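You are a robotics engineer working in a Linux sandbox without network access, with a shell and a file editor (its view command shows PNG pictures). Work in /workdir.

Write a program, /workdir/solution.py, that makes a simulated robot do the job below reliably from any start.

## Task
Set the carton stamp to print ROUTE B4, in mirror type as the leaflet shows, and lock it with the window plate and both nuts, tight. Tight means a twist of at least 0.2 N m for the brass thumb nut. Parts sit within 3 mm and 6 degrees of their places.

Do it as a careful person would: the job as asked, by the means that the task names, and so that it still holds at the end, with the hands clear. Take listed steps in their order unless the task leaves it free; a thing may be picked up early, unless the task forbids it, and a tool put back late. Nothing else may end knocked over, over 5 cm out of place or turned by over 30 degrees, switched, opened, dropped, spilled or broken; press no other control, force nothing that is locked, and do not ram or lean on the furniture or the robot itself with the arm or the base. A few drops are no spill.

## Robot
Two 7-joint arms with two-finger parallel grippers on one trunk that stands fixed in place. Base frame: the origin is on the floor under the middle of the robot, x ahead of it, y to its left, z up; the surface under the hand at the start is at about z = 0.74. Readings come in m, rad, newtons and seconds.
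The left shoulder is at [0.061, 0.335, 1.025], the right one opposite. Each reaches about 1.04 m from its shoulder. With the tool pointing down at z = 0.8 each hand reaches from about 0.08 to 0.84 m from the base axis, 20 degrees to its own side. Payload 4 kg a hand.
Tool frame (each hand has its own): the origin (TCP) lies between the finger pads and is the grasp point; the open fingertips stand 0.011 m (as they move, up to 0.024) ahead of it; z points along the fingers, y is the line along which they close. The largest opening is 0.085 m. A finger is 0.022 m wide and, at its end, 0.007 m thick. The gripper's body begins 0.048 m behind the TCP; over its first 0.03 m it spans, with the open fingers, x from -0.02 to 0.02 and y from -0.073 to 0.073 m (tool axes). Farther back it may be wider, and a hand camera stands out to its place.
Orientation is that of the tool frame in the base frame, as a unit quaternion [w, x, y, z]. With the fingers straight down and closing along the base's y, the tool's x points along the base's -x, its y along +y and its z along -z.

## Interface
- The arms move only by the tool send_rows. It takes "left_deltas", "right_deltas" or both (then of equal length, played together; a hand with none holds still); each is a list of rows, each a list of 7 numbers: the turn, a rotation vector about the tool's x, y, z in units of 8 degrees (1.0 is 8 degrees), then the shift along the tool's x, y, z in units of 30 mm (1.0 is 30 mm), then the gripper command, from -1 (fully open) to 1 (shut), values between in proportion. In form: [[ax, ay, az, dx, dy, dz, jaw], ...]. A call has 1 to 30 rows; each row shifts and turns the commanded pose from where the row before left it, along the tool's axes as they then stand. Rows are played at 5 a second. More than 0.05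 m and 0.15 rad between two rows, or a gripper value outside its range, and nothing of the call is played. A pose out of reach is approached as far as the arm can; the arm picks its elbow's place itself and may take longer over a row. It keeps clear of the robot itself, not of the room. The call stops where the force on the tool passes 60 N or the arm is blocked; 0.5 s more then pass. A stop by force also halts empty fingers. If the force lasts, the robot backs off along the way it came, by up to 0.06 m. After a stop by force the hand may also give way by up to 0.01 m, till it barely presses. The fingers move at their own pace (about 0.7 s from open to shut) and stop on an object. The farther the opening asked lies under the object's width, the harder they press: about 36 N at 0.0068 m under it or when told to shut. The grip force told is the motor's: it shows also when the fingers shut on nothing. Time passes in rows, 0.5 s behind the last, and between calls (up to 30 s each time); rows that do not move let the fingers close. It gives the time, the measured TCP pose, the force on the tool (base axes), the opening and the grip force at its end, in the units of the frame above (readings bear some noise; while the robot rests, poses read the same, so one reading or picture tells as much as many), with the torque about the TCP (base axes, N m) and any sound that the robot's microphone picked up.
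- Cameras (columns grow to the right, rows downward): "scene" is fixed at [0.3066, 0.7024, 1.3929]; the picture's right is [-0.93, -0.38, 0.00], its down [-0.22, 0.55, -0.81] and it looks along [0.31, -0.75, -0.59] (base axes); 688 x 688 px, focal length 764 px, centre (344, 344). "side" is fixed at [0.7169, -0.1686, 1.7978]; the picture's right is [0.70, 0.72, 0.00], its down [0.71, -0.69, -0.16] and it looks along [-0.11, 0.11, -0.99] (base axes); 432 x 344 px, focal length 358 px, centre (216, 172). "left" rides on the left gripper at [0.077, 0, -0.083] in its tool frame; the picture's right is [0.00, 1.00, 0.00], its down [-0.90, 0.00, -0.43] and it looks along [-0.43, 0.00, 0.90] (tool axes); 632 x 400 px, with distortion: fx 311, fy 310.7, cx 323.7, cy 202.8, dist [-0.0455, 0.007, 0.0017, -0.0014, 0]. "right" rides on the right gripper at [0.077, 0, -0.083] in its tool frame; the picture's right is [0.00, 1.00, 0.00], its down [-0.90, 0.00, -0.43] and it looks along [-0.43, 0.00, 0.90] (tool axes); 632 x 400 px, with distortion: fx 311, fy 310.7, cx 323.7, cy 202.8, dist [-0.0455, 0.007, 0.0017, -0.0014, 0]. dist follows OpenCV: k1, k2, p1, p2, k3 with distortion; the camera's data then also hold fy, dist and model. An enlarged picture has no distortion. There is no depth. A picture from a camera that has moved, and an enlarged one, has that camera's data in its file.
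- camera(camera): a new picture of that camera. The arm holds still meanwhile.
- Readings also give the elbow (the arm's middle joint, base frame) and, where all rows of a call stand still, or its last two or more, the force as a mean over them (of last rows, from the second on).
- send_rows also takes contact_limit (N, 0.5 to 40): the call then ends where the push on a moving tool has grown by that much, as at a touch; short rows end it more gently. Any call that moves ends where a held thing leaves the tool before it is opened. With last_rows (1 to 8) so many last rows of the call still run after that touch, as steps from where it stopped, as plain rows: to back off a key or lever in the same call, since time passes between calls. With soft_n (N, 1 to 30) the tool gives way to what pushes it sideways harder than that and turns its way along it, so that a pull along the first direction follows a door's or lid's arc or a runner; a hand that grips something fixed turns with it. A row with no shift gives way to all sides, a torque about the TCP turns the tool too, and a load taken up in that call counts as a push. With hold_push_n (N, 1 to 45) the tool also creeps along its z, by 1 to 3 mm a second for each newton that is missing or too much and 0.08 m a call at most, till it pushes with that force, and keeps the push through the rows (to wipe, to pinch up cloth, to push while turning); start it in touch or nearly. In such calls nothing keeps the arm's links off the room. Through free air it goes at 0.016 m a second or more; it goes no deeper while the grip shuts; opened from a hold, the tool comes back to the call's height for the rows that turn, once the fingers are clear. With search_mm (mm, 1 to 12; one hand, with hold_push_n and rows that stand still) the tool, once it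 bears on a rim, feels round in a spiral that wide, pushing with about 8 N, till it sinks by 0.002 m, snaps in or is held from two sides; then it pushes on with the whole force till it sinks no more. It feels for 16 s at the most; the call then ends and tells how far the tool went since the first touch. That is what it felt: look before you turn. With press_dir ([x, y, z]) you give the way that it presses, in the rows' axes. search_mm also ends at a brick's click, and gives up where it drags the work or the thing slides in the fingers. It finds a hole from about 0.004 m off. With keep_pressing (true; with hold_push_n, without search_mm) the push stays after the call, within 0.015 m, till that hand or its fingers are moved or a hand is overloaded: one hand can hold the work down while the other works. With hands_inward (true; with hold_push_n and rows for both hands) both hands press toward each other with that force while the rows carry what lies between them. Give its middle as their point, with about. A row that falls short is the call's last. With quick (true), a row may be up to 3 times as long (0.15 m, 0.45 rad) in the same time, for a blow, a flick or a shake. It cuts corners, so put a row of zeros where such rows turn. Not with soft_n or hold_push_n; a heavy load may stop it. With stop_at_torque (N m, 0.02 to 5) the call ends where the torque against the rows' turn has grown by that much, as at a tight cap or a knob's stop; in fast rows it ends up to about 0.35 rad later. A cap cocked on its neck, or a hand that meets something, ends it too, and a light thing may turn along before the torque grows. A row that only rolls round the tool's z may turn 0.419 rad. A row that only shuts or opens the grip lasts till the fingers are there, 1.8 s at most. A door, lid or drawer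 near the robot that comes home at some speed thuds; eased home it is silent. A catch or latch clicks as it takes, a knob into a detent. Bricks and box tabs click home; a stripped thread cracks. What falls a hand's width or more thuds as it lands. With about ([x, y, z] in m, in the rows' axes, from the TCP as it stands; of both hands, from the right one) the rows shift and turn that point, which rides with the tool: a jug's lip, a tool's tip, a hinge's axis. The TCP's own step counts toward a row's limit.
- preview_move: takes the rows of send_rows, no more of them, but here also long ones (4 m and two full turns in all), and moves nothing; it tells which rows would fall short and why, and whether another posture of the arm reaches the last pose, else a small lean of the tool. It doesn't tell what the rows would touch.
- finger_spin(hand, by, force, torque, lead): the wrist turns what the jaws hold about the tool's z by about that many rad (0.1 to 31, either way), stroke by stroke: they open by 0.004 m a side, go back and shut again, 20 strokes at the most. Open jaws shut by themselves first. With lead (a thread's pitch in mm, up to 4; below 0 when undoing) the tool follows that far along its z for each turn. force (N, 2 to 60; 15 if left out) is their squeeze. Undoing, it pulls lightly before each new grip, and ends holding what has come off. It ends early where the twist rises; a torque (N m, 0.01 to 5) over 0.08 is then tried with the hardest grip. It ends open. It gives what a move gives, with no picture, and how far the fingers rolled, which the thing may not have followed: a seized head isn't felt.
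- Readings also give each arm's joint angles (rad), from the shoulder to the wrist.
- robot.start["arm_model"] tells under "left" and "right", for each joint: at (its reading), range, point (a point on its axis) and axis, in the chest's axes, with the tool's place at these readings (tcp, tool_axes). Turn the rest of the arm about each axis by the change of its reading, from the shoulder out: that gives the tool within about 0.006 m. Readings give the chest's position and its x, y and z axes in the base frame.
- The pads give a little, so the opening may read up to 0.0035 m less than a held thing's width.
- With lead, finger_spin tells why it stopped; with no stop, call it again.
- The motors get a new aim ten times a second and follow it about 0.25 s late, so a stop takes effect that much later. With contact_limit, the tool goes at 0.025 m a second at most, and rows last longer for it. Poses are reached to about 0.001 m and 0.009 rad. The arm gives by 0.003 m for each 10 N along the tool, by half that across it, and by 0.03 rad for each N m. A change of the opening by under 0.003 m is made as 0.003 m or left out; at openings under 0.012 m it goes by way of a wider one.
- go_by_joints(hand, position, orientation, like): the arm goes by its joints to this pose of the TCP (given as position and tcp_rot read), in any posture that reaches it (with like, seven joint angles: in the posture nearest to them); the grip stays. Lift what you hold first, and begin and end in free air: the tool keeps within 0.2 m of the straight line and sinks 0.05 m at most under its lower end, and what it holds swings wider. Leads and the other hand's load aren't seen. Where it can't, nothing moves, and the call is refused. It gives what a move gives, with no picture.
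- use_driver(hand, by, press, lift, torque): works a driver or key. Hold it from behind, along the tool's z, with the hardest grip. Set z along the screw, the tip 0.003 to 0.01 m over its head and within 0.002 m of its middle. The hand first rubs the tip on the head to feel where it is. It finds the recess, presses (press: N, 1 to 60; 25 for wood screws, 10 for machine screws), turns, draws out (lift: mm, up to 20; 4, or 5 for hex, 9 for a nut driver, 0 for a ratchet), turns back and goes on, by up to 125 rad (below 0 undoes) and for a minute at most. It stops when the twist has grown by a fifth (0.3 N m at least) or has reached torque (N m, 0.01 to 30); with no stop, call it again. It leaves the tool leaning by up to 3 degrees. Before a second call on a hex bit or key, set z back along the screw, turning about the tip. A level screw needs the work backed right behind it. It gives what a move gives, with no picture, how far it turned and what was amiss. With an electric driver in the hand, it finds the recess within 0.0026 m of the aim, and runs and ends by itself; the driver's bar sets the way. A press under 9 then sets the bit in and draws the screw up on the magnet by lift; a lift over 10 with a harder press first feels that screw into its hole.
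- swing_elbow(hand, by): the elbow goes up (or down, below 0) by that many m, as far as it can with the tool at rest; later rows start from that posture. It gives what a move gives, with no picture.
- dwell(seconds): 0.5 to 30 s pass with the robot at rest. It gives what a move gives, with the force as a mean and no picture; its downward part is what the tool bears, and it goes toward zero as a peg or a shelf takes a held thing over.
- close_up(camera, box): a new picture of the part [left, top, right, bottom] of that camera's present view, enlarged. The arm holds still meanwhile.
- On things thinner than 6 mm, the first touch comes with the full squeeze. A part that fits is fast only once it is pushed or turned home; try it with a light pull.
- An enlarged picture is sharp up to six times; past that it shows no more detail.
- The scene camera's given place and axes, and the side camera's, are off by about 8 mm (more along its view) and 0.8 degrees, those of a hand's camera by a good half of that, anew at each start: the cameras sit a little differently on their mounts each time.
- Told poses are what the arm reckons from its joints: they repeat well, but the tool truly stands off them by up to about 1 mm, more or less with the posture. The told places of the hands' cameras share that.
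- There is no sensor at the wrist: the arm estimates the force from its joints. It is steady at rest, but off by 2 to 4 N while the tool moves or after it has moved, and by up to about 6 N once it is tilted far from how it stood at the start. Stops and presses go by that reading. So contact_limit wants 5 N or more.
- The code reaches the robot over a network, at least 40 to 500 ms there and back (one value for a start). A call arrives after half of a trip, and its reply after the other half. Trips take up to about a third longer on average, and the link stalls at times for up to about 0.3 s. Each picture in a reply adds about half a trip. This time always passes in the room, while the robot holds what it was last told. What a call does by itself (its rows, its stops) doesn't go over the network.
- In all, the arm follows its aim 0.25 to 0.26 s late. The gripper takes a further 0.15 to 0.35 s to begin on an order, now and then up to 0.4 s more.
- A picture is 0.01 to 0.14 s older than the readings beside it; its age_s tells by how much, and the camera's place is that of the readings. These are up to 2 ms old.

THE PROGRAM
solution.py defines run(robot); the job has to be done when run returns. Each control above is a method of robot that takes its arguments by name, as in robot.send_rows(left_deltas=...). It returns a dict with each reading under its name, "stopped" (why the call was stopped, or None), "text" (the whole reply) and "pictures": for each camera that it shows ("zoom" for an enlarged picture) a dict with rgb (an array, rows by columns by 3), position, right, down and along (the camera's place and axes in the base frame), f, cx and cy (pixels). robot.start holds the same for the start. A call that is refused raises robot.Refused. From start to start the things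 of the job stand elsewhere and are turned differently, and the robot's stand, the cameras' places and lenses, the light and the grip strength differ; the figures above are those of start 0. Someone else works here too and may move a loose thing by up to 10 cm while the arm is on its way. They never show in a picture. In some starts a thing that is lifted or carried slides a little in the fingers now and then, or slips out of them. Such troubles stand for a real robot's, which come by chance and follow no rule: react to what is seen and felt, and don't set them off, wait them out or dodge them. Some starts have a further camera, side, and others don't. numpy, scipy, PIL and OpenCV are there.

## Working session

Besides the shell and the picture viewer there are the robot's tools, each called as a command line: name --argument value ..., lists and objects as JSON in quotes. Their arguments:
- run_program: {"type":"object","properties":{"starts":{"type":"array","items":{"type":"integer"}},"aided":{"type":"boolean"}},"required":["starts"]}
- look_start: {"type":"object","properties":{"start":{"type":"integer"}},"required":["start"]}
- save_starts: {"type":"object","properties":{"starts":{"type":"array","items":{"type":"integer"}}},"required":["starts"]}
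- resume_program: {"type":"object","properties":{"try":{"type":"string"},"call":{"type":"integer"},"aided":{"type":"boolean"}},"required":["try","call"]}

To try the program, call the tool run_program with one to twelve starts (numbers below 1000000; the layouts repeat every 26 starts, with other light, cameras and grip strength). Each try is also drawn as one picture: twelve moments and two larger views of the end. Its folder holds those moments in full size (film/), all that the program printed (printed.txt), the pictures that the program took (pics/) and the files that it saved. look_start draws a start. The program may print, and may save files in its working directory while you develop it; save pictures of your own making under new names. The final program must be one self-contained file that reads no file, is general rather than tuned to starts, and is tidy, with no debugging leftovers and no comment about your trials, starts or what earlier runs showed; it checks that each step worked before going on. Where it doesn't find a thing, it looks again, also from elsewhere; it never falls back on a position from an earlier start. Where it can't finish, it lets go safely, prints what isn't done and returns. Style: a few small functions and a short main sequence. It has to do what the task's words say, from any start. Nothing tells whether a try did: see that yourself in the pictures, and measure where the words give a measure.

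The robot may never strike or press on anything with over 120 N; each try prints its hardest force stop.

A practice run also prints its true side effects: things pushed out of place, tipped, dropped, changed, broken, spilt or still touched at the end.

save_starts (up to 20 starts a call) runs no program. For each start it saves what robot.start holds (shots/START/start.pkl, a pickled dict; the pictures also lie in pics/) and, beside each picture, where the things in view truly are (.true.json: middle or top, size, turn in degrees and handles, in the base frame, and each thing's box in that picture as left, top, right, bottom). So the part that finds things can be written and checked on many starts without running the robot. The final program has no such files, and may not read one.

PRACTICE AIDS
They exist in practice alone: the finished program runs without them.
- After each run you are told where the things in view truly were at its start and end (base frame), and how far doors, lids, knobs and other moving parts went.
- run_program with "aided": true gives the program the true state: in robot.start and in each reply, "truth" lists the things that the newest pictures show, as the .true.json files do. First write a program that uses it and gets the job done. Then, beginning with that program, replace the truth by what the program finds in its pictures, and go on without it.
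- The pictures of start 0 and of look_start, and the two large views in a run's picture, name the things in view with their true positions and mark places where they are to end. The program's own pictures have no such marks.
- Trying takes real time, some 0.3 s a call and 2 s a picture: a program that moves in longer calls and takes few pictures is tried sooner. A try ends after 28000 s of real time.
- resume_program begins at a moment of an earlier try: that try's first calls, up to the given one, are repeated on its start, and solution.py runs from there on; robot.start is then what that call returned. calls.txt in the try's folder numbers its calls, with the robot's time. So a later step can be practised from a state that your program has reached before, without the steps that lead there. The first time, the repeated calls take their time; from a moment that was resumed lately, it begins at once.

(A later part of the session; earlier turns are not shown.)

resume_program --try "049_start8017" --call 411 --aided true

```text
start 8017: the program ran to its end; ended at 1670 s after 116 calls; force stops 0; side effects: none; picture: runs/051_start8017/film.png
truly, at the start (base frame, m): letter r block middle [0.798, 0.211, 0.758], turned -103.0 degrees; letter o block middle [0.591, -0.362, 0.758], turned -168.0 degrees; letter u block middle [0.7, -0.292, 0.758], turned -169.0 degrees; letter t block middle [0.59, 0.202, 0.758], turned 102.0 degrees; letter e block middle [0.492, -0.247, 0.758], turned -91.0 degrees; letter b block middle [0.564, -0.204, 0.758], turned -8.0 degrees; figure four block middle [0.605, -0.155, 0.758], turned 176.0 degrees; window plate middle [0.795, -0.076, 0.757], turned -88.0 degrees; brass thumb nut middle [0.519, 0.006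, 0.746], turned 95.0 degrees; brass thumb nut middle [0.492, 0.056, 0.746], turned 71.0 degrees; figure seven block middle [0.635, -0.34, 0.758], turned -95.0 degrees; figure two block middle [0.675, 0.12, 0.758], turned -96.0 degrees; carton stamp middle [0.665, -0.08, 0.795], turned -90.0 degrees; letter a block middle [0.755, 0.12, 0.758], turned -88.0 degrees
truly, at the end (base frame, m): letter r block middle [0.666, -0.143, 0.832], turned -90.0 degrees; letter o block middle [0.666, -0.122, 0.832], turned -90.0 degrees; letter u block middle [0.666, -0.101, 0.832], turned -89.0 degrees; letter t block middle [0.666, -0.079, 0.832], turned -90.0 degrees; letter e block middle [0.666, -0.058, 0.832], turned -90.0 degrees; letter b block middle [0.666, -0.037, 0.832], turned -90.0 degrees; figure four block middle [0.665, -0.016, 0.832], turned -90.0 degrees; window plate middle [0.666, -0.079, 0.829], turned -90.0 degrees; brass thumb nut middle [0.666, -0.192, 0.838], turned 155.0 degrees; brass thumb nut middle [0.665, 0.032, 0.838], turned 37.0 degrees; carton stamp middle [0.666, -0.08, 0.795], turned -90.0 degrees; figure two block middle [0.675, 0.12, 0.758], turned -96.0 degrees; letter a block middle [0.755, 0.12, 0.758], turned -88.0 degrees; figure seven block middle [0.635, -0.34, 0.758], turned -95.0 degrees; leaflet middle [0.954, -0.102, 0.873], turned -92.0 degrees; arch post middle [0.77, 0.358, 0.817], turned 90.0 degrees
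right grip 21.0 0.0252 tz 0.06
1 0.08 0.07 -0.26 -0.11 -0.1 0.04 0.1 -0.03 -0.17 -0.04 -0.17 0.02 -0.13 -0.08 -0.08 -0.22 -0.37 -0.13 -0.05 -0.06 -0.01 0.08 0.08 0.09
-1 -0.19 -0.24 -0.19 -0.15 -0.3 -0.46 -0.47 -0.38 -0.47 -0.31 -0.45 -0.38 -0.4 -0.47 -0.57 -0.44 -0.4 -0.26 -0.19 -0.24 -0.02 -0.22 -0.32 -0.14
left grip 21.0 0.0256 tz 0.1
1 0.35 0.36 0.32 0.27 0.36 0.38 0.33 0.32 0.1 0.08 -0.03 -0.07 -0.19 -0.15 -0.07 0.07 0.28 0.23 0.27 0.22 0.19 0.23 0.27 0.22
-1 0.03 0.07 0.04 0.02 0.14 0.14 0.03 -0.03 0.05 0.04 -0.02 0.0 0.02 -0.11 -0.08 -0.15 -0.12 -0.06 -0.08 0.08 0.13 0.07 0.01 0.05
```

```bash
cd /workdir && cp solution.py tmp/measure_twist.py && cp tmp/final_d.py solution.py && md5sum solution.py
```

```text
e597b34ca8e067661f168f928e3d18ff  solution.py
```

```bash
cd /workdir && md5sum solution.py tmp/final_d.py && wc -l solution.py && ls && ls runs 2>/dev/null | tail -5
```

```text
e597b34ca8e067661f168f928e3d18ff  solution.py
e597b34ca8e067661f168f928e3d18ff  tmp/final_d.py
1401 solution.py
CAL.pkl
E.pkl
G.pkl
a.txt
b.txt
body.py
build.sh
calls.py
data.py
dev.txt
dump.py
dv.sh
e0.npy
e1.py
ev.sh
fing.pkl
kin.py
lay.py
lib0.py
lib1.py
m.png
meas.py
mkexp.py
mont.py
p1.py
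p2.py
p3.py
p4.py
pics
runs
shots
show.py
solution.py
src
start0
sub.py
t1.py
t10.py
t11.py
t2.py
t20.py
t21.py
t22.py
t23.py
t24.py
t25.py
t26.py
t27.py
t28.py
t29.py
t3.py
t30.py
t31.py
t32.py
t4.py
t40.py
t41.py
t42.py
t5.py
t50.py
t51.py
t52.py
t53.py
t54.py
t55.py
t56.py
t57.py
t58.py
t6.py
t60.py
t61.py
t62.py
t63.py
t7.py
t8.py
t9.py
tmp
v1.py
v2.py
v3.py
v4.py
049_start8017
049_start8018
049_start8019
050_start8017
051_start8017
```

```bash
cd /workdir && sed -n 1,420p solution.py
```

```text
"""Sets the carton stamp to print ROUTE B4 and locks it with the window plate and two nuts.

Lengths are in m. A pose is a 4 x 4 matrix in the base frame. A loose thing has its origin
in the middle of its underside, the stamp in the middle of its top.
"""
import contextlib
import functools
import itertools
import re
from dataclasses import dataclass

import cv2
import numpy as np
from numpy.linalg import inv, norm
from scipy.optimize import least_squares
from scipy.spatial import ConvexHull
from scipy.spatial.transform import Rotation

TEXT = 'ROUTEB4'
TABLE, STAMP_TOP, PLATE_REST = 0.74, 0.824, 0.754
POCKET_PITCH, POCKET_DEPTH, STUD_X, STUD_TOP = 0.021, 0.010, 0.112, 0.016
PLATE_SEAT, NUT_SEAT, LEVEL, TIPPED = 0.002, 0.008, 0.0016, 0.0025
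THREAD_PITCH, SNUG, TIGHT = 1.25, 0.06, 0.35  # In mm, and in N m.
WALL, TABLE_EDGE = 0.60, 0.44  # So far to the right of the stamp, and in front of it.
UP = np.array([0.0, 0.0, 1.0])
DOWN = np.diag([-1.0, 1.0, -1.0, 1.0])


class Failed(Exception):
    """A step could not be done."""


class Lost(Exception):
    """The thing has slipped out of the fingers."""


# ---------------------------------------------------------------- geometry

def unit(v):
    return v / np.maximum(norm(v, axis=-1, keepdims=True), 1e-12)


def pose(position=(0, 0, 0), turn=(0, 0, 0)):
    T = np.eye(4)
    T[:3, :3], T[:3, 3] = cv2.Rodrigues(np.array(turn, float))[0], position
    return T


def shift(x=0.0, y=0.0, z=0.0):
    return pose((x, y, z))


def spin(axis, degrees):
    return pose(turn=np.radians(degrees) * np.eye(3)['xyz'.index(axis)])


def tool(position, yaw=0.0, tilt=0.0):
    """Fingers down. At yaw 0 the camera is on the robot's side; tilt lifts the camera."""
    return pose(position) @ spin('z', yaw) @ DOWN @ spin('y', tilt)


def rotvec(T):
    return Rotation.from_matrix(T[:3, :3]).as_rotvec()


def apply(T, points):
    return np.asarray(points) @ T[:3, :3].T + T[:3, 3]


def gap(A, B):
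    """Distance and angle in degrees between two poses."""
    return norm(A[:3, 3] - B[:3, 3]), np.degrees(norm(rotvec(inv(A) @ B)))


def slant(T):
    """Degrees between the pose's z axis and the upright."""
    return np.degrees(np.arccos(np.clip(T[2, 2], -1, 1)))


def ruler(half, step):
    return np.arange(-round(half / step), round(half / step) + 1) * step


def grid(xs, ys, zs=(0.0,)):
    return np.stack(np.meshgrid(xs, ys, zs, indexing='ij'), -1)


def box(half_x, half_y, low, high, T=np.eye(4)):
    """The eight corners of a box."""
    return apply(T, grid((-half_x, half_x), (-half_y, half_y), (low, high)).reshape(8, 3))


SHAPES = {
    'block': np.array([box(0.009, 0.015, 0, 0.012), box(0.009, 0.01, 0.012, 0.032), box(0.0085, 0.0097, 0.032, 0.036)]),
    'nut': np.array([box(radius, 0.268 * radius, low, high, spin('z', angle)) for angle in range(0, 180, 30)
                     for radius, low, high in ((0.0088, 0, 0.003), (0.0126, 0.003, 0.013))]),
    'plate': np.array([box(0.0275, 0.023, 0, 0.006, shift(x)) for x in (0.1005, -0.1005)]
                      + [box(0.073, 0.0059, 0, 0.006, shift(y=y)) for y in (0.0171, -0.0171)]),
}


def kind_of(name):
    return name if name in SHAPES else 'block'


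@dataclass(eq=False)
class Thing:
    """A block, named after its type if that is known, a nut or the plate."""
    name: str
    pose: np.ndarray
    fallen: bool = False
    placed: bool = False
    front_known: bool = False

    @property
    def kind(self):
        return kind_of(self.name)

    @property
    def corners(self):
        return apply(self.pose, SHAPES[self.kind])

    @property
    def middle(self):
        return apply(self.pose, SHAPES[self.kind][..., 2].max() / 2 * UP)


# ---------------------------------------------------------------- pictures

def orange(rgb):
    return rgb[..., 0] - rgb[..., 1]


def yellow(rgb):
    return rgb[..., 1] - rgb[..., 2]


def blue(rgb):
    return rgb[..., 2] - rgb[..., 0]


def navy(rgb):
    return 0.5 * rgb[..., 2] - rgb[..., 0]


def brown(rgb):
    return -rgb[..., 2]


def tint(rgb):
    return np.minimum(abs(blue(rgb)) / (rgb.mean(-1) + 0.1), 0.4)


def woody(rgb):
    return -blue(rgb) > 0.2 * rgb[..., 0] + 0.04


def shows(rgb, what, creamy=0.05):
    """Where the colour is that of a block's rubber pad, or of a whole block, a nut or the plate."""
    level, warm = rgb.mean(-1) + 0.05, -blue(rgb)
    hue = orange(rgb) / np.maximum(warm, 1e-3)
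    pad = (orange(rgb) > 0.2) & (hue > 0.53) & (hue < 0.85)
    beige = (yellow(rgb) > creamy * level) & (warm < 0.35 * level) & (hue < 0.42) & (hue > -0.3) & (level > 0.4)
    brass = (warm > 0.52 * rgb[..., 0] + 0.04) & (hue < 0.4)
    return {'pad': pad, 'block': pad | beige, 'nut': brass, 'plate': warm < -0.5 * level}[what]


class View:
    """A picture, balanced so that the table is about white, with the pose of its camera."""

    def __init__(self, picture, white, correction):
        self.rgb = cv2.GaussianBlur((picture['rgb'] / white).astype(np.float32), (0, 0), 0.8)
        self.pose = pose(picture['position'])
        self.pose[:3, :3] = np.c_[picture['right'], picture['down'], picture['along']]
        self.pose = self.pose @ correction
        self.f, self.centre = picture['f'], np.array([picture['cx'], picture['cy']]) - 0.5

    def sample(self, points):
        """The colours at these points; nan outside the picture."""
        p = apply(inv(self.pose), points)
        pixels = (p[..., :2] / np.maximum(p[..., 2:], 1e-3) * self.f + self.centre).astype(np.float32)
        colours = cv2.remap(self.rgb, pixels.reshape(len(p), -1, 2), None, cv2.INTER_LINEAR,
                            borderValue=(np.nan,) * 3)
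        return colours.reshape(p.shape)

    def patch(self, T, half_x, half_y, step, outside=1.0):
        """The xy plane of T as seen square on, with the points that it shows."""
        points = apply(T, grid(ruler(half_x, step), ruler(half_y, step))[:, :, 0])
        return np.nan_to_num(self.sample(points), nan=outside), points


def match(view, T, templates, step, colour, reach, yaws):
    """Score, name and pose of the template that best fits the xy plane of T, turned and shifted."""
    best = -1.0, None, T
    size = next(iter(templates.values())).shape
    half = (np.array(size) - 1) // 2
    for yaw in yaws:
        turned = T @ spin('z', yaw)
        rgb, points = view.patch(turned, *(half * step + reach), step)
        image = colour(rgb)
        variance = cv2.blur(image * image, size[::-1]) - cv2.blur(image, size[::-1]) ** 2
        contrast = np.sqrt(variance[half[0]:-half[0], half[1]:-half[1]] + 0.03 ** 2)
        for name, template in templates.items():
            scores = cv2.matchTemplate(image, template, cv2.TM_CCORR) / contrast
            i, j = np.unravel_index(scores.argmax(), scores.shape)
            if scores[i, j] > best[0]:
                best = scores[i, j], name, pose(points[i + half[0], j + half[1]], rotvec(turned))
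    return best


def template(image):
    return ((image - image.mean()) / image.std() / image.size).astype(np.float32)


def rectangle(half_x, half_y, low, high, x=0.0, inward=1, count=8):
    """An outline: rows of x, y, the way into the coloured side, and the wall's foot and top."""
    rows = []
    for k, side in itertools.product(np.linspace(-0.75, 0.75, count), (1, -1)):
        rows.append((x + side * half_x, k * half_y, -side * inward, 0, low, high))
        rows.append((x + k * half_x, side * half_y, 0, -side * inward, low, high))
    return np.array(rows)


def circle(radius, z, inward=1):
    return np.array([(radius * np.cos(a), radius * np.sin(a), -inward * np.cos(a), -inward * np.sin(a), z, z)
                     for a in np.radians(np.arange(0, 360, 10))])


def edges(view, T, outline, colour, reach):
    """Points of the outline, and for each the plane through the camera that holds its edge."""
    camera = inv(view.pose) @ T
    inward = np.c_[outline[:, 2:4], np.zeros(len(outline))]
    along = np.cross(inward, UP)
    wall_seen = ((inv(camera)[:2, 3] - outline[:, :2]) * outline[:, 2:4]).sum(1) < 0
    points = np.c_[outline[:, :2], np.where(wall_seen, outline[:, 4], outline[:, 5])]
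    steps = np.linspace(-reach, reach, 41)
    lines = points[:, None] + steps[:, None] * inward[:, None]
    profile = np.mean([colour(view.sample(apply(T, lines + k * along[:, None])))
                       for k in ruler(0.001, 0.0005)], 0)
    rise = np.nan_to_num(profile[:, 4:] - profile[:, :-4])
    peak = rise.argmax(1)
    weight = np.maximum(rise - 0.6 * rise.max(1, keepdims=True), 0) + 1e-9
    weight *= abs(np.arange(37) - peak[:, None]) < 8
    found = points + (weight @ steps[2:-2] / weight.sum(1))[:, None] * inward
    planes = unit(np.cross(apply(camera, found), along @ camera[:3, :3].T))
    clear = (rise.max(1) > 0.02) & (peak > 0) & (peak < 36) & np.isfinite(profile).all(1)
    return points[clear], planes[clear]


def solve(misses, spread, scale):
    """The robust least squares solution; spread tells how far each unknown may plausibly go."""
    spread = np.array(spread, float)
    free = spread > 0

    def full(x):
        values = np.zeros(len(spread))
        values[free] = x * spread[free]
        return values

    def residuals(x):
        miss = misses(full(x)) / scale
        return np.r_[miss / (1 + miss * miss) ** 0.25, 0.5 * x]

    return full(least_squares(residuals, np.zeros(free.sum()), method='lm', diff_step=1e-4).x)


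def fit(view, T, outline, colour, spread, reaches=(0.004, 0.002, 0.001)):
    """Moves T till the outline lies on the colour's edges; also gives the share that does."""
    for reach in reaches:
        points, planes = edges(view, T, outline, colour, reach)
        camera = inv(view.pose) @ T

        def misses(x):
            return (apply(camera @ pose(x[:3], x[3:]), points) * planes).sum(1)

        x = solve(misses, spread, reach / 6)
        T = T @ pose(x[:3], x[3:])
    return (abs(misses(x)) < 0.0005).sum() / len(outline), T


POCKETS = np.vstack([rectangle(0.0095, 0.0155, 0, 0, POCKET_PITCH * k, count=6) for k in range(-3, 4)])
ON_TABLE = (0.01, 0.01, 0, 0, 0, 0.2)


def find_stamp(view, near, reach, yaws):
    """The row of pockets: a coloured slot in the grey top of the stamp."""
    p = abs(grid(ruler(0.1, 0.002), ruler(0.022, 0.002))[:, :, 0])
    slot = (p[..., 0] < 0.0725) & (p[..., 1] < 0.0155)
    score, _, T = match(view, near, {'stamp': template(slot)}, 0.002, tint, reach, yaws)
    return score, T


def calibrate(views, stamp):
    """The stamp's pose and the error in the camera's mount, from views of the pockets."""
    seen = []
    for view in views:
        T = max((find_stamp(view, stamp @ shift(z=z), 0.03, range(-4, 5, 2)) for z in ruler(0.02, 0.004)),
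                key=lambda found: found[0])[1]
        share, T = fit(view, T, POCKETS, brown, (0.01, 0.01, 0.01, 0.02, 0.02, 0.05), (0.006, 0.003, 0.001))
        # A fit that is one pocket off has a share of 6/7 at the most.
        if share > 0.87:
            seen.append((inv(view.pose), *edges(view, T, POCKETS, brown, 0.001)))
    if len(seen) < len(views) - 2:
        raise Failed('too few views show the pockets')

    def misses(x):
        T, mount = stamp @ pose(x[:3], x[3:6]), inv(pose(x[6:9], x[9:]))
        return np.concatenate([(apply(mount @ camera @ T, points) * planes).sum(1)
                               for camera, points, planes in seen])

    x = solve(misses, (0.02, 0.02, 0, 0, 0, 0.05) + (0.003,) * 3 + (0.005,) * 3, 0.0005)
    return stamp @ pose(x[:3], x[3:6]), pose(x[6:9], x[9:])


# ---------------------------------------------------------------- finding things

GLYPHS = {  # The strokes of the mirrored type, in mm.
    'R': [(5.3, -7), (5.3, 7), (0.5, 7), (-1.8, 5), (-1.8, 2), (1, 0), (5.3, 0), (1, -1), (-4.5, -7.3)],
    'O': [(5.9 * np.cos(a), 7 * np.sin(a)) for a in np.linspace(0, 2 * np.pi, 17)],
    'U': [(-5.7, 7), (-5.7, -3), (-3.5, -6.3), (0, -7), (3.5, -6.3), (5.7, -3), (5.7, 7)],
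    'T': [(-6, 7), (6, 7), (0, 7), (0, -7)],
    'E': [(-3.5, 7), (3.6, 7), (3.6, 0), (-3.4, 0), (3.6, 0), (3.6, -7), (-3.8, -7)],
    'B': [(4.4, 0.3), (0, 0.3), (-2.5, 1.8), (-3, 4.5), (-1, 7), (4.4, 7), (4.4, -7), (-1, -7),
          (-3.8, -6), (-4.6, -3), (-2, 0)],
    '4': [(-2.6, -7), (-2.6, 7), (4.7, -1.8), (-4.5, -1.8)],
    '7': [(3, 7), (-3.5, 7), (2, -7)],
    '2': [(3.8, 5), (1, 7), (-1.8, 6), (-2.7, 2.8), (-1, -1), (3, -7), (-4.2, -7)],
    'A': [(-5.5, -7.3), (0, 6.8), (5.5, -7.3), (3, -2.3), (-3, -2.3)],
}
PAD = rectangle(0.0085, 0.0097, 0.032, 0.0336)
NUT = np.vstack([circle(0.0128, 0.013), circle(0.0042, 0.013, inward=-1)])
UPTURNED_NUT = np.vstack([circle(0.0128, 0.010), circle(0.0042, 0.013, inward=-1)])
PLATE = np.vstack([rectangle(0.128, 0.023, 0, 0.006, count=12),
                   rectangle(0.073, 0.01125, 0, 0.006, inward=-1, count=12)])


def type_face(strokes):
    image = np.zeros((245, 245), np.uint8)
    image[122 - 85:122 + 86, 122 - 97:122 + 98] = 255
    cv2.polylines(image, [np.int32(np.array(strokes)[:, ::-1] * 10 + 122)], False, 0, 36)
    return template(cv2.resize(cv2.blur(image, (9, 9)), (49, 49), interpolation=cv2.INTER_AREA))


FACES = {name: type_face(strokes) for name, strokes in GLYPHS.items()}


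def peaks(mask, blur, least):
    mass = cv2.GaussianBlur(mask.astype(np.float32), (0, 0), blur)
    return (mass > least) & (mass == cv2.dilate(mass, np.ones((3 * blur, 3 * blur))))


def spots(view, kind):
    """Places where the pad of an upright block, or a nut, seems to show."""
    what, height = ('pad', 0.034) if kind == 'block' else ('nut', 0.01)
    rgb, points = view.patch(shift(0.65, 0, TABLE + height), 0.4, 0.62, 0.002)
    on_wood = cv2.blur(woody(rgb).astype(np.float32), (27, 27)) > 0.6
    return points[peaks(shows(rgb, what), 4, 0.09) & ~on_wood]


def find_block(view, point, least=0.72):
    """The upright block whose top shows near this point, or None."""
    lift = shift(z=0.0348)
    T = match(view, shift(*point[:2], TABLE) @ lift, FACES, 0.0005, orange, 0.006, range(0, 360, 8))[2]
    for _ in range(2):
        T = fit(view, T @ inv(lift), PAD, orange, ON_TABLE, (0.002, 0.001))[1]
        score, name, T = match(view, T @ lift, FACES, 0.0005, orange, 0.001, (0, 90, 180, 270))
    share, T = fit(view, T @ inv(lift), PAD, orange, ON_TABLE, (0.002, 0.001))
    return Thing(name, T) if score > least and share > 0.6 else None


def find_nut(view, point, least=0.72):
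    """The nut that lies flat near this point, or None. Upside down, its collar stands above its rim."""
    radius = norm(grid(ruler(0.017, 0.0005), ruler(0.017, 0.0005))[:, :, 0], axis=-1)
    ring = {'nut': template((radius > 0.0042) & (radius < 0.0128))}
    score, _, T = match(view, shift(*point[:2], TABLE + 0.013), ring, 0.0005, yellow, 0.008, [0])
    (share, T), (other_share, other) = (
        fit(view, T @ shift(z=-0.013), outline, yellow, (0.01, 0.01, 0, 0, 0, 0), (0.002, 0.001))
        for outline in (NUT, UPTURNED_NUT))
    if score < least or max(share, other_share) < 0.6:
        return None
    if other_share > share + 0.15:
        return Thing('nut', on_table('nut', other @ spin('x', 180)), fallen=True)
    return Thing('nut', T)


def find_plate(view, near, reach, yaws):
    p = abs(grid(ruler(0.14, 0.002), ruler(0.034, 0.002))[:, :, 0])
    shape = (p[..., 0] < 0.128) & (p[..., 1] < 0.023) & ((p[..., 0] > 0.073) | (p[..., 1] > 0.011))
    score, _, T = match(view, near @ shift(z=0.004), {'plate': template(shape)}, 0.002, blue, reach, yaws)
    share, T = fit(view, T @ shift(z=-0.004), PLATE, navy, ON_TABLE)
    return Thing('plate', T) if score > 0.72 and share > 0.3 else None


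def find_leaflet(view, stamp):
    """The leaflet's foot: a long step from shadow to white behind the stamp."""
    p = grid(ruler(0.22, 0.002), ruler(0.008, 0.002))[:, :, 0]
    step = {'leaflet': template(np.sign(p[..., 1]) * (abs(p[..., 0]) < 0.2))}
    behind = stamp @ shift(0, 0.22, TABLE - STAMP_TOP)
    score, _, T = match(view, behind, step, 0.002, lambda rgb: rgb[..., 2], 0.15, range(-10, 11))
    return score, T


def label_contrast(view, block):
    """How strongly a dark print stands out on the block's front."""
    face = view.sample(apply(block, grid(ruler(0.0065, 0.0003), [-0.01], 0.0215 + ruler(0.0065, 0.0003))))
    dark, light = np.percentile(face.mean(-1), (8, 75))
    return 1 - dark / light


class Sketch:
    """A view's votes for a kind of thing, on the xy plane of T: 1 its colour, -1 another, 0 unknown."""

    def __init__(self, view, T, half, step, kind, stamp):
        rgb, self.points = view.patch(T, *half, step, outside=0)
        self.into, self.step = inv(T), step
        self.camera = apply(self.into, view.pose[:3, 3])
        # The stamp's top is itself a little creamy.
        creamy = np.where(self.cover([box(0.132, 0.028, -0.03, 0, stamp)]), 0.095, 0.05)
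        rgb = cv2.GaussianBlur(rgb, (0, 0), 0.7)
        # Dark grey may be a finger or deep shade, which tell nothing.
```

```bash
cd /workdir && sed -n 420,900p solution.py
```

```text
        # Dark grey may be a finger or deep shade, which tell nothing.
        telling = rgb.mean(-1) > np.where(woody(rgb), 0.2, 0.35)
        self.votes = np.where(shows(rgb, kind, creamy), 1.0, -1.0 * telling)

    def cover(self, corners):
        """The part of the sketch that these boxes take up."""
        rays = apply(self.into, corners) - self.camera
        on_plane = (self.camera - rays * self.camera[2] / rays[..., 2:])[..., :2]
        mask = np.zeros(self.points.shape[:2], np.uint8)
        pixels = on_plane / self.step + (np.array(mask.shape) - 1) / 2
        for part in np.int32(pixels[..., ::-1] * 16).copy():
            cv2.fillConvexPoly(mask, cv2.convexHull(part), 1, shift=4)
        return mask.view(bool)

    def contrast(self, corners):
        """2 where the boxes fill a patch of the colour exactly."""
        inside = self.cover(corners)
        rim = cv2.dilate(inside.view(np.uint8), np.ones((9, 9))).view(bool) & ~inside
        return sum(sign * self.votes[part].sum() / (abs(self.votes[part]).sum() + 0.1 * part.sum() + 1)
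                   for sign, part in ((1, inside), (-1, rim)))


LIES = {'block': [spin('x', 0), spin('y', 90), spin('x', 104), spin('x', 180)],
        'nut': [spin('x', 0), spin('x', 90), spin('x', 180)],
        'plate': [spin('x', 0), spin('x', 90)]}


def on_table(kind, T):
    return shift(z=TABLE - apply(T, SHAPES[kind])[..., 2].min()) @ T


def find_stray(sketches, kind, point):
    """The thing near this point, however it lies, as it best fills its colour in all sketches; or None."""
    shape, random = SHAPES[kind], np.random.default_rng(0)
    middle = shape[..., 2].max() / 2 * UP
    radius = norm(shape - middle, axis=-1).max()

    def score(T):
        corners = apply(T, shape)
        sunk = max(TABLE - 0.001 - corners[..., 2].min(), 0)
        return sum(sketch.votes[sketch.cover(corners)].sum() for sketch in sketches) - sunk * 3e5

    def climb(T, tries, step, free):
        best = score(T)
        for _ in range(tries):
            x = random.normal(0, step, 6) * (random.random(6) < 0.5)
            moved = shift(*apply(T, middle) + x[:3] * (1, 1, free)) @ pose(turn=x[5] / radius * UP)
            moved = moved @ pose(turn=rotvec(T)) @ pose(turn=free * x[3:] * (1 / 0.02, 1 / radius, 0)) @ pose(-middle)
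            if (tried := score(moved)) > best:
                best, T = tried, moved
        return best, T

    def best_of(poses, free):
        for keep, tries, step in ((20, 50, 0.005), (6, 200, 0.002), (1, 300, 0.0008)):
            ranked = sorted((climb(T, tries, step, free) for T in poses), key=lambda found: -found[0])
            poses = [T for _, T in ranked[:keep]]
        return ranked[0]

    def about(centre, lies):
        return [pose(centre) @ spin('z', yaw) @ lie @ pose(-middle) for lie in lies for yaw in range(0, 360, 20)]

    point = apply(best_of(about(point, LIES[kind][:2]), 1)[1], middle)
    stable = [on_table(kind, T) for T in about(point, LIES[kind])]
    if kind == 'plate':
        stable += about((*point[:2], PLATE_REST + 0.003), LIES[kind][:1])
    stable_score, T = best_of(stable, 0)
    leaning = [spin(axis, angle) for axis in 'xy' for angle in (45, 135)]
    free_score, free = best_of(about(point, LIES[kind] + leaning) + [T], 1)
    fallen = slant(T) > 1
    if stable_score < 0.94 * free_score:
        T, fallen = free, True
    if kind == 'nut':
        T = T @ pose(turn=np.arctan2(-T[2, 0], T[2, 1]) * UP)
    if kind == 'plate' and slant(T) > 90:
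        T = T @ pose(2 * middle) @ spin('x', 180)
    if kind == 'plate' and T[1, 0] > 0:
        T = T @ spin('z', 180)
    contrast = np.median([sketch.contrast(apply(T, shape)) for sketch in sketches])
    return Thing(kind, T, fallen) if contrast > 1.1 else None


# ---------------------------------------------------------------- the arms

MOUNT = pose((0.0769, 0, -0.0829)) @ spin('y', -25.5) @ spin('z', 90)
TOOL_LENGTH, REACH, TRAVEL_HEIGHT = 0.3095, 0.727, 0.93
HOME_JOINTS = np.array([-0.4, 0.45, -0.5, 1.6, 0.25, 1.2, 0.9])


def fingertip(width):
    """How far the fingertips stand ahead of the TCP at this opening."""
    return np.sqrt(0.0575 ** 2 - (width / 2 - 0.0057) ** 2) - 0.033


def raised(T):
    return shift(z=max(TRAVEL_HEIGHT - T[2, 3], 0)) @ T


def swing_and_twist(T):
    swing = unit(np.cross(-UP, T[:3, 2])) * np.arccos(np.clip(-T[2, 2], -1, 1))
    level = pose(turn=-swing) @ T @ DOWN
    return swing, np.arctan2(level[1, 0], level[0, 0])


def swung(position, swing, twist):
    return pose(position, swing) @ pose(turn=twist * UP) @ DOWN


def eased(T, most):
    """The tool pose T with its lean cut down to so many radians."""
    swing, twist = swing_and_twist(T)
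    return swung(T[:3, 3], unit(swing) * min(norm(swing), most), twist)


class Hand:
    """One arm with its gripper and its camera."""

    def __init__(self, robot, name):
        self.robot, self.name, self.side = robot, name, 1 if name == 'left' else -1
        self.shoulder = np.array(robot.start['chest position']) + (0.06, 0.33 * self.side, 0)
        self.home = tool((0.42, 0.39 * self.side, 0.98), 90 * self.side)
        self.correction, self.stamp, self.jaw = np.eye(4), None, -1.0
        self.offset, self.looks, self.load = np.zeros(3), 0, None
        self.read(robot.start)
        picture = robot.start['pictures'][name]
        self.white = np.median(picture['rgb'].reshape(-1, 3), 0)
        # The camera may sit farther along its view than is usual.
        self.mount = MOUNT @ shift(z=(picture['position'][2] - (self.at @ MOUNT)[2, 3]) / picture['along'][2])

    def read(self, reply):
        w, x, y, z = reply[self.name + '_tcp_rot']
        self.at = pose(reply[self.name + '_position'] + self.offset, Rotation.from_quat([x, y, z, w]).as_rotvec())
        self.aim, self.calls, self.stopped = self.at, 0, reply.get('stopped') or ''
        self.width, self.joints = reply[self.name + '_grip_width'], reply[self.name + '_joint angles']
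        self.elbow = reply[self.name + '_elbow']

    @property
    def flipped(self):
        """Whether the shoulder or the wrist is bent over backward, which leaves other joints near their ends."""
        return min(self.joints[1], self.joints[5]) < 0

    def wrist(self, T):
        return T[:3, 3] - TOOL_LENGTH * T[:3, 2] - self.shoulder

    def lean(self, T):
        """T, leaned away from the shoulder as far as is needed to reach it."""
        for _ in range(400):
            if norm(self.wrist(T)) <= REACH:
                break
            axis = unit(np.cross(T[:3, 2], T[:3, 3] - self.shoulder))
            T = T @ pose(turn=0.002 * axis @ T[:3, :3])
        return T

    def wrist_angles(self, T):
        """The last two joints' angles at T, with the elbow up and a little out."""
        length, out = norm(self.wrist(T)), unit(self.wrist(T))
        sag = np.arccos(np.clip((length ** 2 + 0.3143 ** 2 - 0.4208 ** 2) / (2 * length * 0.3143), -1, 1))
        elbow = UP + (0, 0.3 * self.side, 0)
        forearm = (out * np.cos(sag) - unit(elbow - out * (elbow @ out)) * np.sin(sag)) @ T[:3, :3]
        return np.arccos(forearm[2]), -self.side * np.arctan2(forearm[1], forearm[0])

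    def reaches(self, T, slack=0.0):
        """Whether the arm gets to T with its wrist at ease and clear of the other, parked hand."""
        hand = apply(T, [(0, 0, 0), (0, 0, -TOOL_LENGTH)])[:, :2]
        if norm(self.wrist(T)) > REACH + slack or norm(hand - self.home[:2, 3] * (1, -1), axis=1).min() < 0.25:
            return False
        bend, roll = self.wrist_angles(T)
        return 0.45 < bend < 1.9 and abs(roll) < 2.65

    def strain(self, T):
        """Grows as the tool leans, and as the last joint or the reach nears its end."""
        stretch = max(norm(self.wrist(T)) - REACH + 0.005, 0) / 0.005
        return (slant(T @ DOWN) / 28) ** 2 + (self.wrist_angles(T)[1] / 2.2) ** 4 + stretch ** 2

    def way_to(self, goal, step):
        """A straight way that turns the tool in the direction that its last joint allows."""
        (swing0, twist0), (swing1, twist1) = swing_and_twist(self.aim), swing_and_twist(goal)
        start, line, ways = self.aim[:3, 3], goal[:3, 3] - self.aim[:3, 3], []
        for twist in (twist1 - twist0 + np.pi) % (2 * np.pi) + np.array([-1, -3, 1]) * np.pi:
            count = int(max(norm(line) / step, (abs(twist) + norm(swing1 - swing0)) / 0.12)) + 1
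            way = [self.lean(swung(start + k * line, swing0 + k * (swing1 - swing0), twist0 + k * twist))
                   for k in np.arange(1, count + 1) / count]
            rolls = np.unwrap([self.joints[6]] + [self.wrist_angles(T)[1] for T in way])
            ways.append((abs(rolls[-1]), way))
        return min(ways, key=lambda option: option[0])[1]

    def mind_wall(self):
        """Raises an elbow that has swung out toward the wall."""
        wall = -0.48 if self.stamp is None else self.stamp[1, 3] - WALL
        if self.elbow[1] < wall + 0.115 and self.at[2, 3] > TRAVEL_HEIGHT - 0.06:
            with contextlib.suppress(self.robot.Refused):
                self.read(self.robot.swing_elbow(hand=self.name, by=0.15))

    def play(self, way, **options):
        """Sends the poses as rows; tells whether the tool got to the last one."""
        batch = 30 if options or self.side > 0 else 10
        for first in range(0, len(way), batch):
            self.mind_wall()
            poses, calls = [self.aim] + way[first:first + batch], self.calls + 1
            steps = [inv(a) @ b for a, b in zip(poses, poses[1:])]
            rows = [np.r_[np.degrees(rotvec(d)) / 8, d[:3, 3] / 0.03, self.jaw].tolist() for d in steps]
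            self.read(self.robot.send_rows(**{self.name + '_deltas': rows}, **options))
            if self.load and ('left the tool' in self.stopped or self.width < self.load.grasp.width - 0.004):
                raise Lost
            distance, angle = gap(poses[-1], self.at)
            if self.stopped or distance > 0.005 or angle > 1.7:
                return False
            # The readings scatter round the commanded pose, so they correct it only in part.
            off, weight = inv(poses[-1]) @ self.at, 1 / min(calls, 5)
            self.aim, self.calls = poses[-1] @ pose(weight * off[:3, 3], weight * rotvec(off)), calls
        return True

    def feel_to(self, goal, limit=8):
        """Goes slowly and stops at a touch."""
        return self.play(self.way_to(goal, 0.003), contact_limit=limit)

    def move(self, goal, step=0.035):
        for _ in range(3):
            way = self.way_to(goal, step)
            if self.play(way + way[-1:]):
                return
            if 'force' in self.stopped or 'blocked' in self.stopped:
                break
        raise Failed(f'the {self.name} hand did not get where it was sent ({self.stopped or "out of reach"})')

    def rise(self):
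        if self.aim[2, 3] < TRAVEL_HEIGHT - 0.005:
            self.move(raised(self.aim), 0.02)

    def travel(self, goal):
        """Up, across and down, unless the goal is at hand."""
        distance, angle = gap(self.at, goal)
        if distance > 0.01 or angle > 5:
            self.rise()
            self.move(raised(goal))
        if goal[2, 3] < TRAVEL_HEIGHT:
            self.move(goal, 0.02)

    def park(self):
        """Goes home; by its joints where the arm is flipped or the straight way does not lead there."""
        self.rise()
        if gap(self.at, self.home)[0] > 0.01 and not self.flipped:
            with contextlib.suppress(Failed):
                self.move(self.home)
        if self.flipped or gap(self.at, self.home)[0] > 0.01 or abs(self.joints - HOME_JOINTS).max() > 1.2:
            x, y, z, w = Rotation.from_matrix(self.home[:3, :3]).as_quat().tolist()
            with contextlib.suppress(self.robot.Refused):
                self.read(self.robot.go_by_joints(hand=self.name, position=self.home[:3, 3].tolist(),
                                                  orientation=[w, x, y, z], like=HOME_JOINTS.tolist()))
        if gap(self.at, self.home)[0] > 0.01:
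            self.move(self.home)

    def grip(self, width):
        jaw = float(np.clip(1 - 2 * width / 0.085, -1, 1))
        if jaw != self.jaw:
            self.jaw = jaw
            self.play([self.aim] * 3)

    def release(self):
        """Opens a little and rises."""
        self.load = None
        if self.jaw == 1:
            self.grip(self.width + 0.008)
        self.rise()

    def spin(self, by, torque, force=15):
        """Turns the nut between the fingers; gives the twist that stopped it, or 0."""
        self.load, lead = None, THREAD_PITCH if by > 0 else -THREAD_PITCH
        reply = self.robot.finger_spin(hand=self.name, by=by, lead=lead, torque=torque, force=force)
        self.read(reply)
        self.jaw = 1 if reply[self.name + '_grasp_force'] > 5 else 1 - 2 * self.width / 0.085
        told = re.search(r'([\d.]+) N m', self.stopped)
        return float(told[1]) if told else torque * ('twist' in self.stopped)

    def look(self, point=None, half=0.03):
        """The whole view, or an enlarged one of the surroundings of a point."""
        box = np.array([0, 0, 632, 400])
        if point is not None:
            p = apply(inv(self.at @ self.mount @ self.correction), point + grid(*[(-half, half)] * 2).reshape(-1, 3))
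            pixels = np.clip(311 * p[:, :2] / np.maximum(p[:, 2:], 0.01) + (323, 202), 0, (632, 400))
            size = np.clip(np.ptp(pixels, axis=0), (106, 68), (632, 400))
            corner = np.clip((pixels.min(0) + pixels.max(0) - size) / 2, 0, (632, 400) - size)
            box = np.r_[corner, corner + size].astype(int)
        picture = self.robot.close_up(camera=self.name, box=box.tolist())['pictures']['zoom']
        # The tool's readings stand a little aside of the camera's; they are brought in line with those.
        self.looks += 1
        off = (picture['position'] - (self.at @ self.mount)[:3, 3]) * (1, 1, 0) / min(self.looks, 10)
        self.offset, self.at, self.aim = self.offset + off, pose(off) @ self.at, pose(off) @ self.aim
        return View(picture, self.white, self.correction)


# ---------------------------------------------------------------- room and grasps

def solid(T, half_x, half_y, top):
    """An obstacle: a box in the frame T that is open downward."""
    return inv(T), np.array([half_x, half_y, top])


def solids_of(thing):
    solids = []
    for corners in thing.corners:
        middle, size, angle = cv2.minAreaRect(np.float32(corners[:, :2] * 1000))
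        T = shift(*np.divide(middle, 1000)) @ spin('z', angle)
        solids.append(solid(T, *np.divide(size, 2000), corners[:, 2].max()))
    return solids


def solids_of_stamp(stamp):
    """The stamp in its cradle, and the wall beside it."""
    solids = [solid(stamp, 0.158, 0.045, -0.076), solid(stamp, 0.130, 0.026, 0),
              solid(stamp @ shift(WALL + 0.97), 1, 1, 1)]
    for side in (1, -1):
        solids += [solid(stamp @ shift(0.1155 * side), 0.026, 0.037, -0.018),
                   solid(stamp @ shift(STUD_X * side), 0.005, 0.005, STUD_TOP)]
    return solids


def clearances(points, solids):
    """For each point, about how far it is from the nearest solid; below 0 inside."""
    least = np.full(points.shape[:-1], np.inf)
    for into, size in solids:
        x, y, z = np.moveaxis(apply(into, points), -1, 0)
        least = np.minimum(least, np.maximum(np.maximum(abs(x) - size[0], abs(y) - size[1]), z - size[2]))
    return least


@functools.cache
def gripper_points(width):
    """Points on the fingers, their links, the body, the cameras and the wrist, in the tool frame."""
    h, t = width * 500, fingertip(width) * 1000
    profile = np.array([(20, 0, -48), (17, h - 1, t - 40), (11, h, t - 38), (11, h, t), (11, h + 7.5, t),
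                        (11, h + 7.5, t - 6), (9, h + 14, t - 6.5), (14, h + 14, t - 39), (14, h + 32, t - 48),
                        (14, 68, -72), (20, 68, -95), (19.5, 10, -75), (19.5, h + 3, t - 43), (19.5, 4, -55)])
    line = np.linspace(profile[:-1], profile[1:], 6).reshape(-1, 3)
    points = [line * (across, side, 1) for across in (-1, 0, 1) for side in (-1, 1)]
    for x0, x1, y, z0, z1 in [(-54, -30, 15, -122, -84), (65, 98, 22, -115, -83), (-38, 38, 38, -200, -102),
                              (38, 78, 46, -165, -139), (-46, 46, 46, -310, -200)]:
        points.append(grid(np.linspace(x0, x1, 4), np.linspace(-y, y, 4), np.linspace(z0, z1, 4)).reshape(-1, 3))
    return np.vstack(points) / 1000


@dataclass
class Grasp:
    """The tool's pose in a thing's frame as it closes, and once the pads have squared the thing."""
    closing: np.ndarray
    holding: np.ndarray
    width: float
    opening: float
    cost: float


def pinches(thing, middle, axis, width, depths, asides=(0,), tilts=range(-54, 55, 6), rolls=(0,), skews=(0,), cost=0):
    """Grasps across two faces, in mm and degrees. Both fingers reach the depth below the faces' middle."""
    up = thing.pose[2, :3]
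    if abs(up @ axis) > 0.72:
        return
    down = unit(np.multiply(axis, up @ axis) - up)
    frame = pose(np.divide(middle, 1000))
    frame[:3, :3] = np.c_[np.cross(axis, down), axis, down]
    # A nut is too small to be caught by the corner of a tilted finger.
    corner = 0 if thing.kind == 'nut' else 11
    for flip, depth, aside, tilt, roll in itertools.product((0, 180), depths, asides, tilts, rolls):
        tip = depth + width / 2 * abs(np.tan(np.radians(roll))) - corner * abs(np.sin(np.radians(tilt)))
        T = spin('z', flip) @ spin('x', roll) @ shift(aside / 1000, 0, tip / 1000) @ spin('y', tilt)
        T = T @ shift(z=-fingertip(width / 1000))
        poor = cost + (depths[0] - depth) / 2 + 1.5 * (aside / (max(map(abs, asides)) or 1)) ** 2 + abs(roll) / 4
        for skew, spare in itertools.product(skews, (13, 8)):
            opening = (width + spare + abs(skew) / 3) / 1000
            yield Grasp(frame @ spin('z', skew) @ T, frame @ T, width / 1000, opening,
                        poor + (spare < 10) + abs(skew) / 10)


def grasps(thing):
    """The grasps that can bring the thing to its place, others, and those for a tight spot."""
    X, Y, Z = np.eye(3)
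    tight = dict(tilts=range(-48, 49, 12), rolls=(0, 12, -12), skews=(0, 15, -15, 30, -30), cost=3)
    if thing.kind == 'nut':
        head, axes = (0, 0, 8), [spin('z', angle)[:3, 0] for angle in range(0, 180, 15)]
        yield [grasp for axis in axes for grasp in pinches(thing, head, axis, 25.5, (5, 1.5), tilts=(0,))]
        yield [grasp for axis in axes for grasp in
               pinches(thing, head, axis, 25.5, (5, 2, 0, -1.5), tilts=range(-60, 61, 6))]
        yield [*pinches(thing, head, X, 25.5, (4, 1), (0, 6, -6), **tight),
               *pinches(thing, (0, 0, 6.5), Z, 13, (4, 0), **tight)]
    elif thing.kind == 'plate':
        # A far plate is reached by rolling the tool.
        across = list(pinches(thing, (0, 0, 3), Y, 46, (6, 4.5, 3, 2), (0, 15, 30), (0, 8, 16, 24), range(-18, 19)))
        yield across

        def rails(asides, tilts, rolls):
            return [grasp for y in (17, -17) for grasp in
                    pinches(thing, (0, y, 3), Y, 12, (2, 0.5, -1), asides, tilts, rolls, cost=3)]

        yield across + rails((0,), (0, 12, 24), range(-24, 25, 4))
        upper, ends = 17 * np.sign(thing.pose[2, 1]), (0, 45, -45, 90, -90)
        yield [*rails((0, 30, -30), (16, 24, 32, 40), range(-16, 17, 2)),
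               *pinches(thing, (0, 0, 3), Y, 46, (6, 2, 0), ends, tight['tilts'], range(-24, 25, 8), cost=3),
               *pinches(thing, (0, upper, 3), Z, 6, (8, 3), ends, tight['tilts'], range(-30, 31, 15), cost=3)]
    else:
        head, foot, asides = (0, 0, 24), (0, 0, 6), (0, 3, -3, 6, -6)
        front = list(pinches(thing, head, Y, 20, (7, 3), asides))
        yield [grasp for grasp in front if slant(grasp.holding) > 148]
        faces = [(head, X, 18), (head, Y, 20), (foot, Y, 30), ((0, 0, 18), Z, 36)]
        yield front + [*pinches(thing, *faces[0], (7, 3), asides), *pinches(thing, *faces[0], (7, 3), skews=(15, -15)),
                       *(grasp for face in faces[2:] for grasp in pinches(thing, *face, (6, 3, 0), cost=2))]
        yield [grasp for face in faces for grasp in pinches(thing, *face, (4, -1), asides[:3], **tight)]


def snags(thing, grasp):
    """Whether the fingers would meet a block on their way down, or close on more than its two faces."""
    if thing.kind != 'block':
        return False
    way = np.multiply.outer((0, 0.008, 0.016), thing.pose[2:3, :3])
    points = np.vstack([*(apply(grasp.closing, gripper_points(grasp.opening)) + way),
                        apply(grasp.holding, gripper_points(grasp.width + 0.005))])[:, None]
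    return np.maximum(SHAPES['block'].min(1) - points, points - SHAPES['block'].max(1)).max(-1).min() < 0.002


# Other ways than upright to set a fallen thing down, with their costs. A leaning thing drops flat.
MAKESHIFTS = {'block': [(11, spin('y', 90)), (11, spin('y', -90))],
              'nut': [(1, spin('x', 30)), (1, spin('x', -30)), (12, spin('x', 90)), (12, spin('x', -90))],
              'plate': [(0, spin('x', 180))] + [(10, spin('x', angle)) for angle in (50, -50, 130, -130)]}


class Bench:
    """What is known of the things on the table."""

    def __init__(self):
        self.things, self.tried, self.trail = [], [], []
        self.stamp, self.rest, self.leaflet, self.leaflet_score = None, None, None, 0.6

    def named(self, name):
        return [thing for thing in self.things if thing.name == name and not thing.placed]

    def forget(self, thing):
        self.things = [other for other in self.things if other is not thing]

    def miss(self, thing, point=None):
        """Forgets a thing whose place is in doubt, but not where to look for it."""
        self.forget(thing)
        self.trail.append(thing.middle if point is None else point)

    def note(self, new):
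        """Enters a sighting in place of what was known of that thing or of that spot."""
        for old in [old for old in self.things if not old.placed]:
            if norm(old.middle - new.middle) < 0.012 or old.name == new.name and new.name not in ('nut', 'block'):
                self.forget(old)
        self.things.append(new)

    def solids(self, stamp, but=None):
        solids = solids_of_stamp(stamp)
        if self.leaflet is not None:
            solids.append(solid(self.leaflet @ spin('x', -28) @ shift(y=0.1), 0.215, 0.1, 0.33))
        if self.rest is not None:
            solids += [solid(self.rest @ shift(x), 0.007, 0.033, 0) for x in (0.086, -0.086)]
            solids.append(solid(self.rest, 0.086, 0.006, 0))
        return solids + [part for thing in self.things if thing is not but for part in solids_of(thing)]

    def in_sight(self, points, camera):
        rays = np.linspace(points, camera, 60)[2:40]
        return clearances(rays, self.solids(self.stamp)).min(0) > 0

    def sketch(self, view, T, half, step, kind):
        """A sketch without the things of that kind that are known already."""
        sketch = Sketch(view, T, half, step, kind, self.stamp)
        for thing in self.things:
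            if thing.kind == kind:
                known = sketch.cover(thing.middle + 1.15 * (thing.corners - thing.middle))
                sketch.votes[known] = 0
        return sketch

    def portrait(self, view, point, half, kind):
        """A sketch that faces the camera; what known things hide does not count against the thing."""
        sketch = self.sketch(view, pose(point, rotvec(view.pose)), (half, half), half / 45, kind)
        camera, rays = view.pose[:3, 3], sketch.points - view.pose[:3, 3]
        sketch.votes[(sketch.votes < 0) & ~self.in_sight(sketch.points, camera)] = 0
        if kind == 'nut':
            # Its flat faces look like wood, so that colour counts where the bare table lies behind.
            bare = self.in_sight(camera + rays * (TABLE - 0.01 - camera[2]) / rays[..., 2:], camera)
            sketch.votes[bare & woody(view.sample(sketch.points))] = 1
        return sketch

    def strays(self, view, kind, radius):
```

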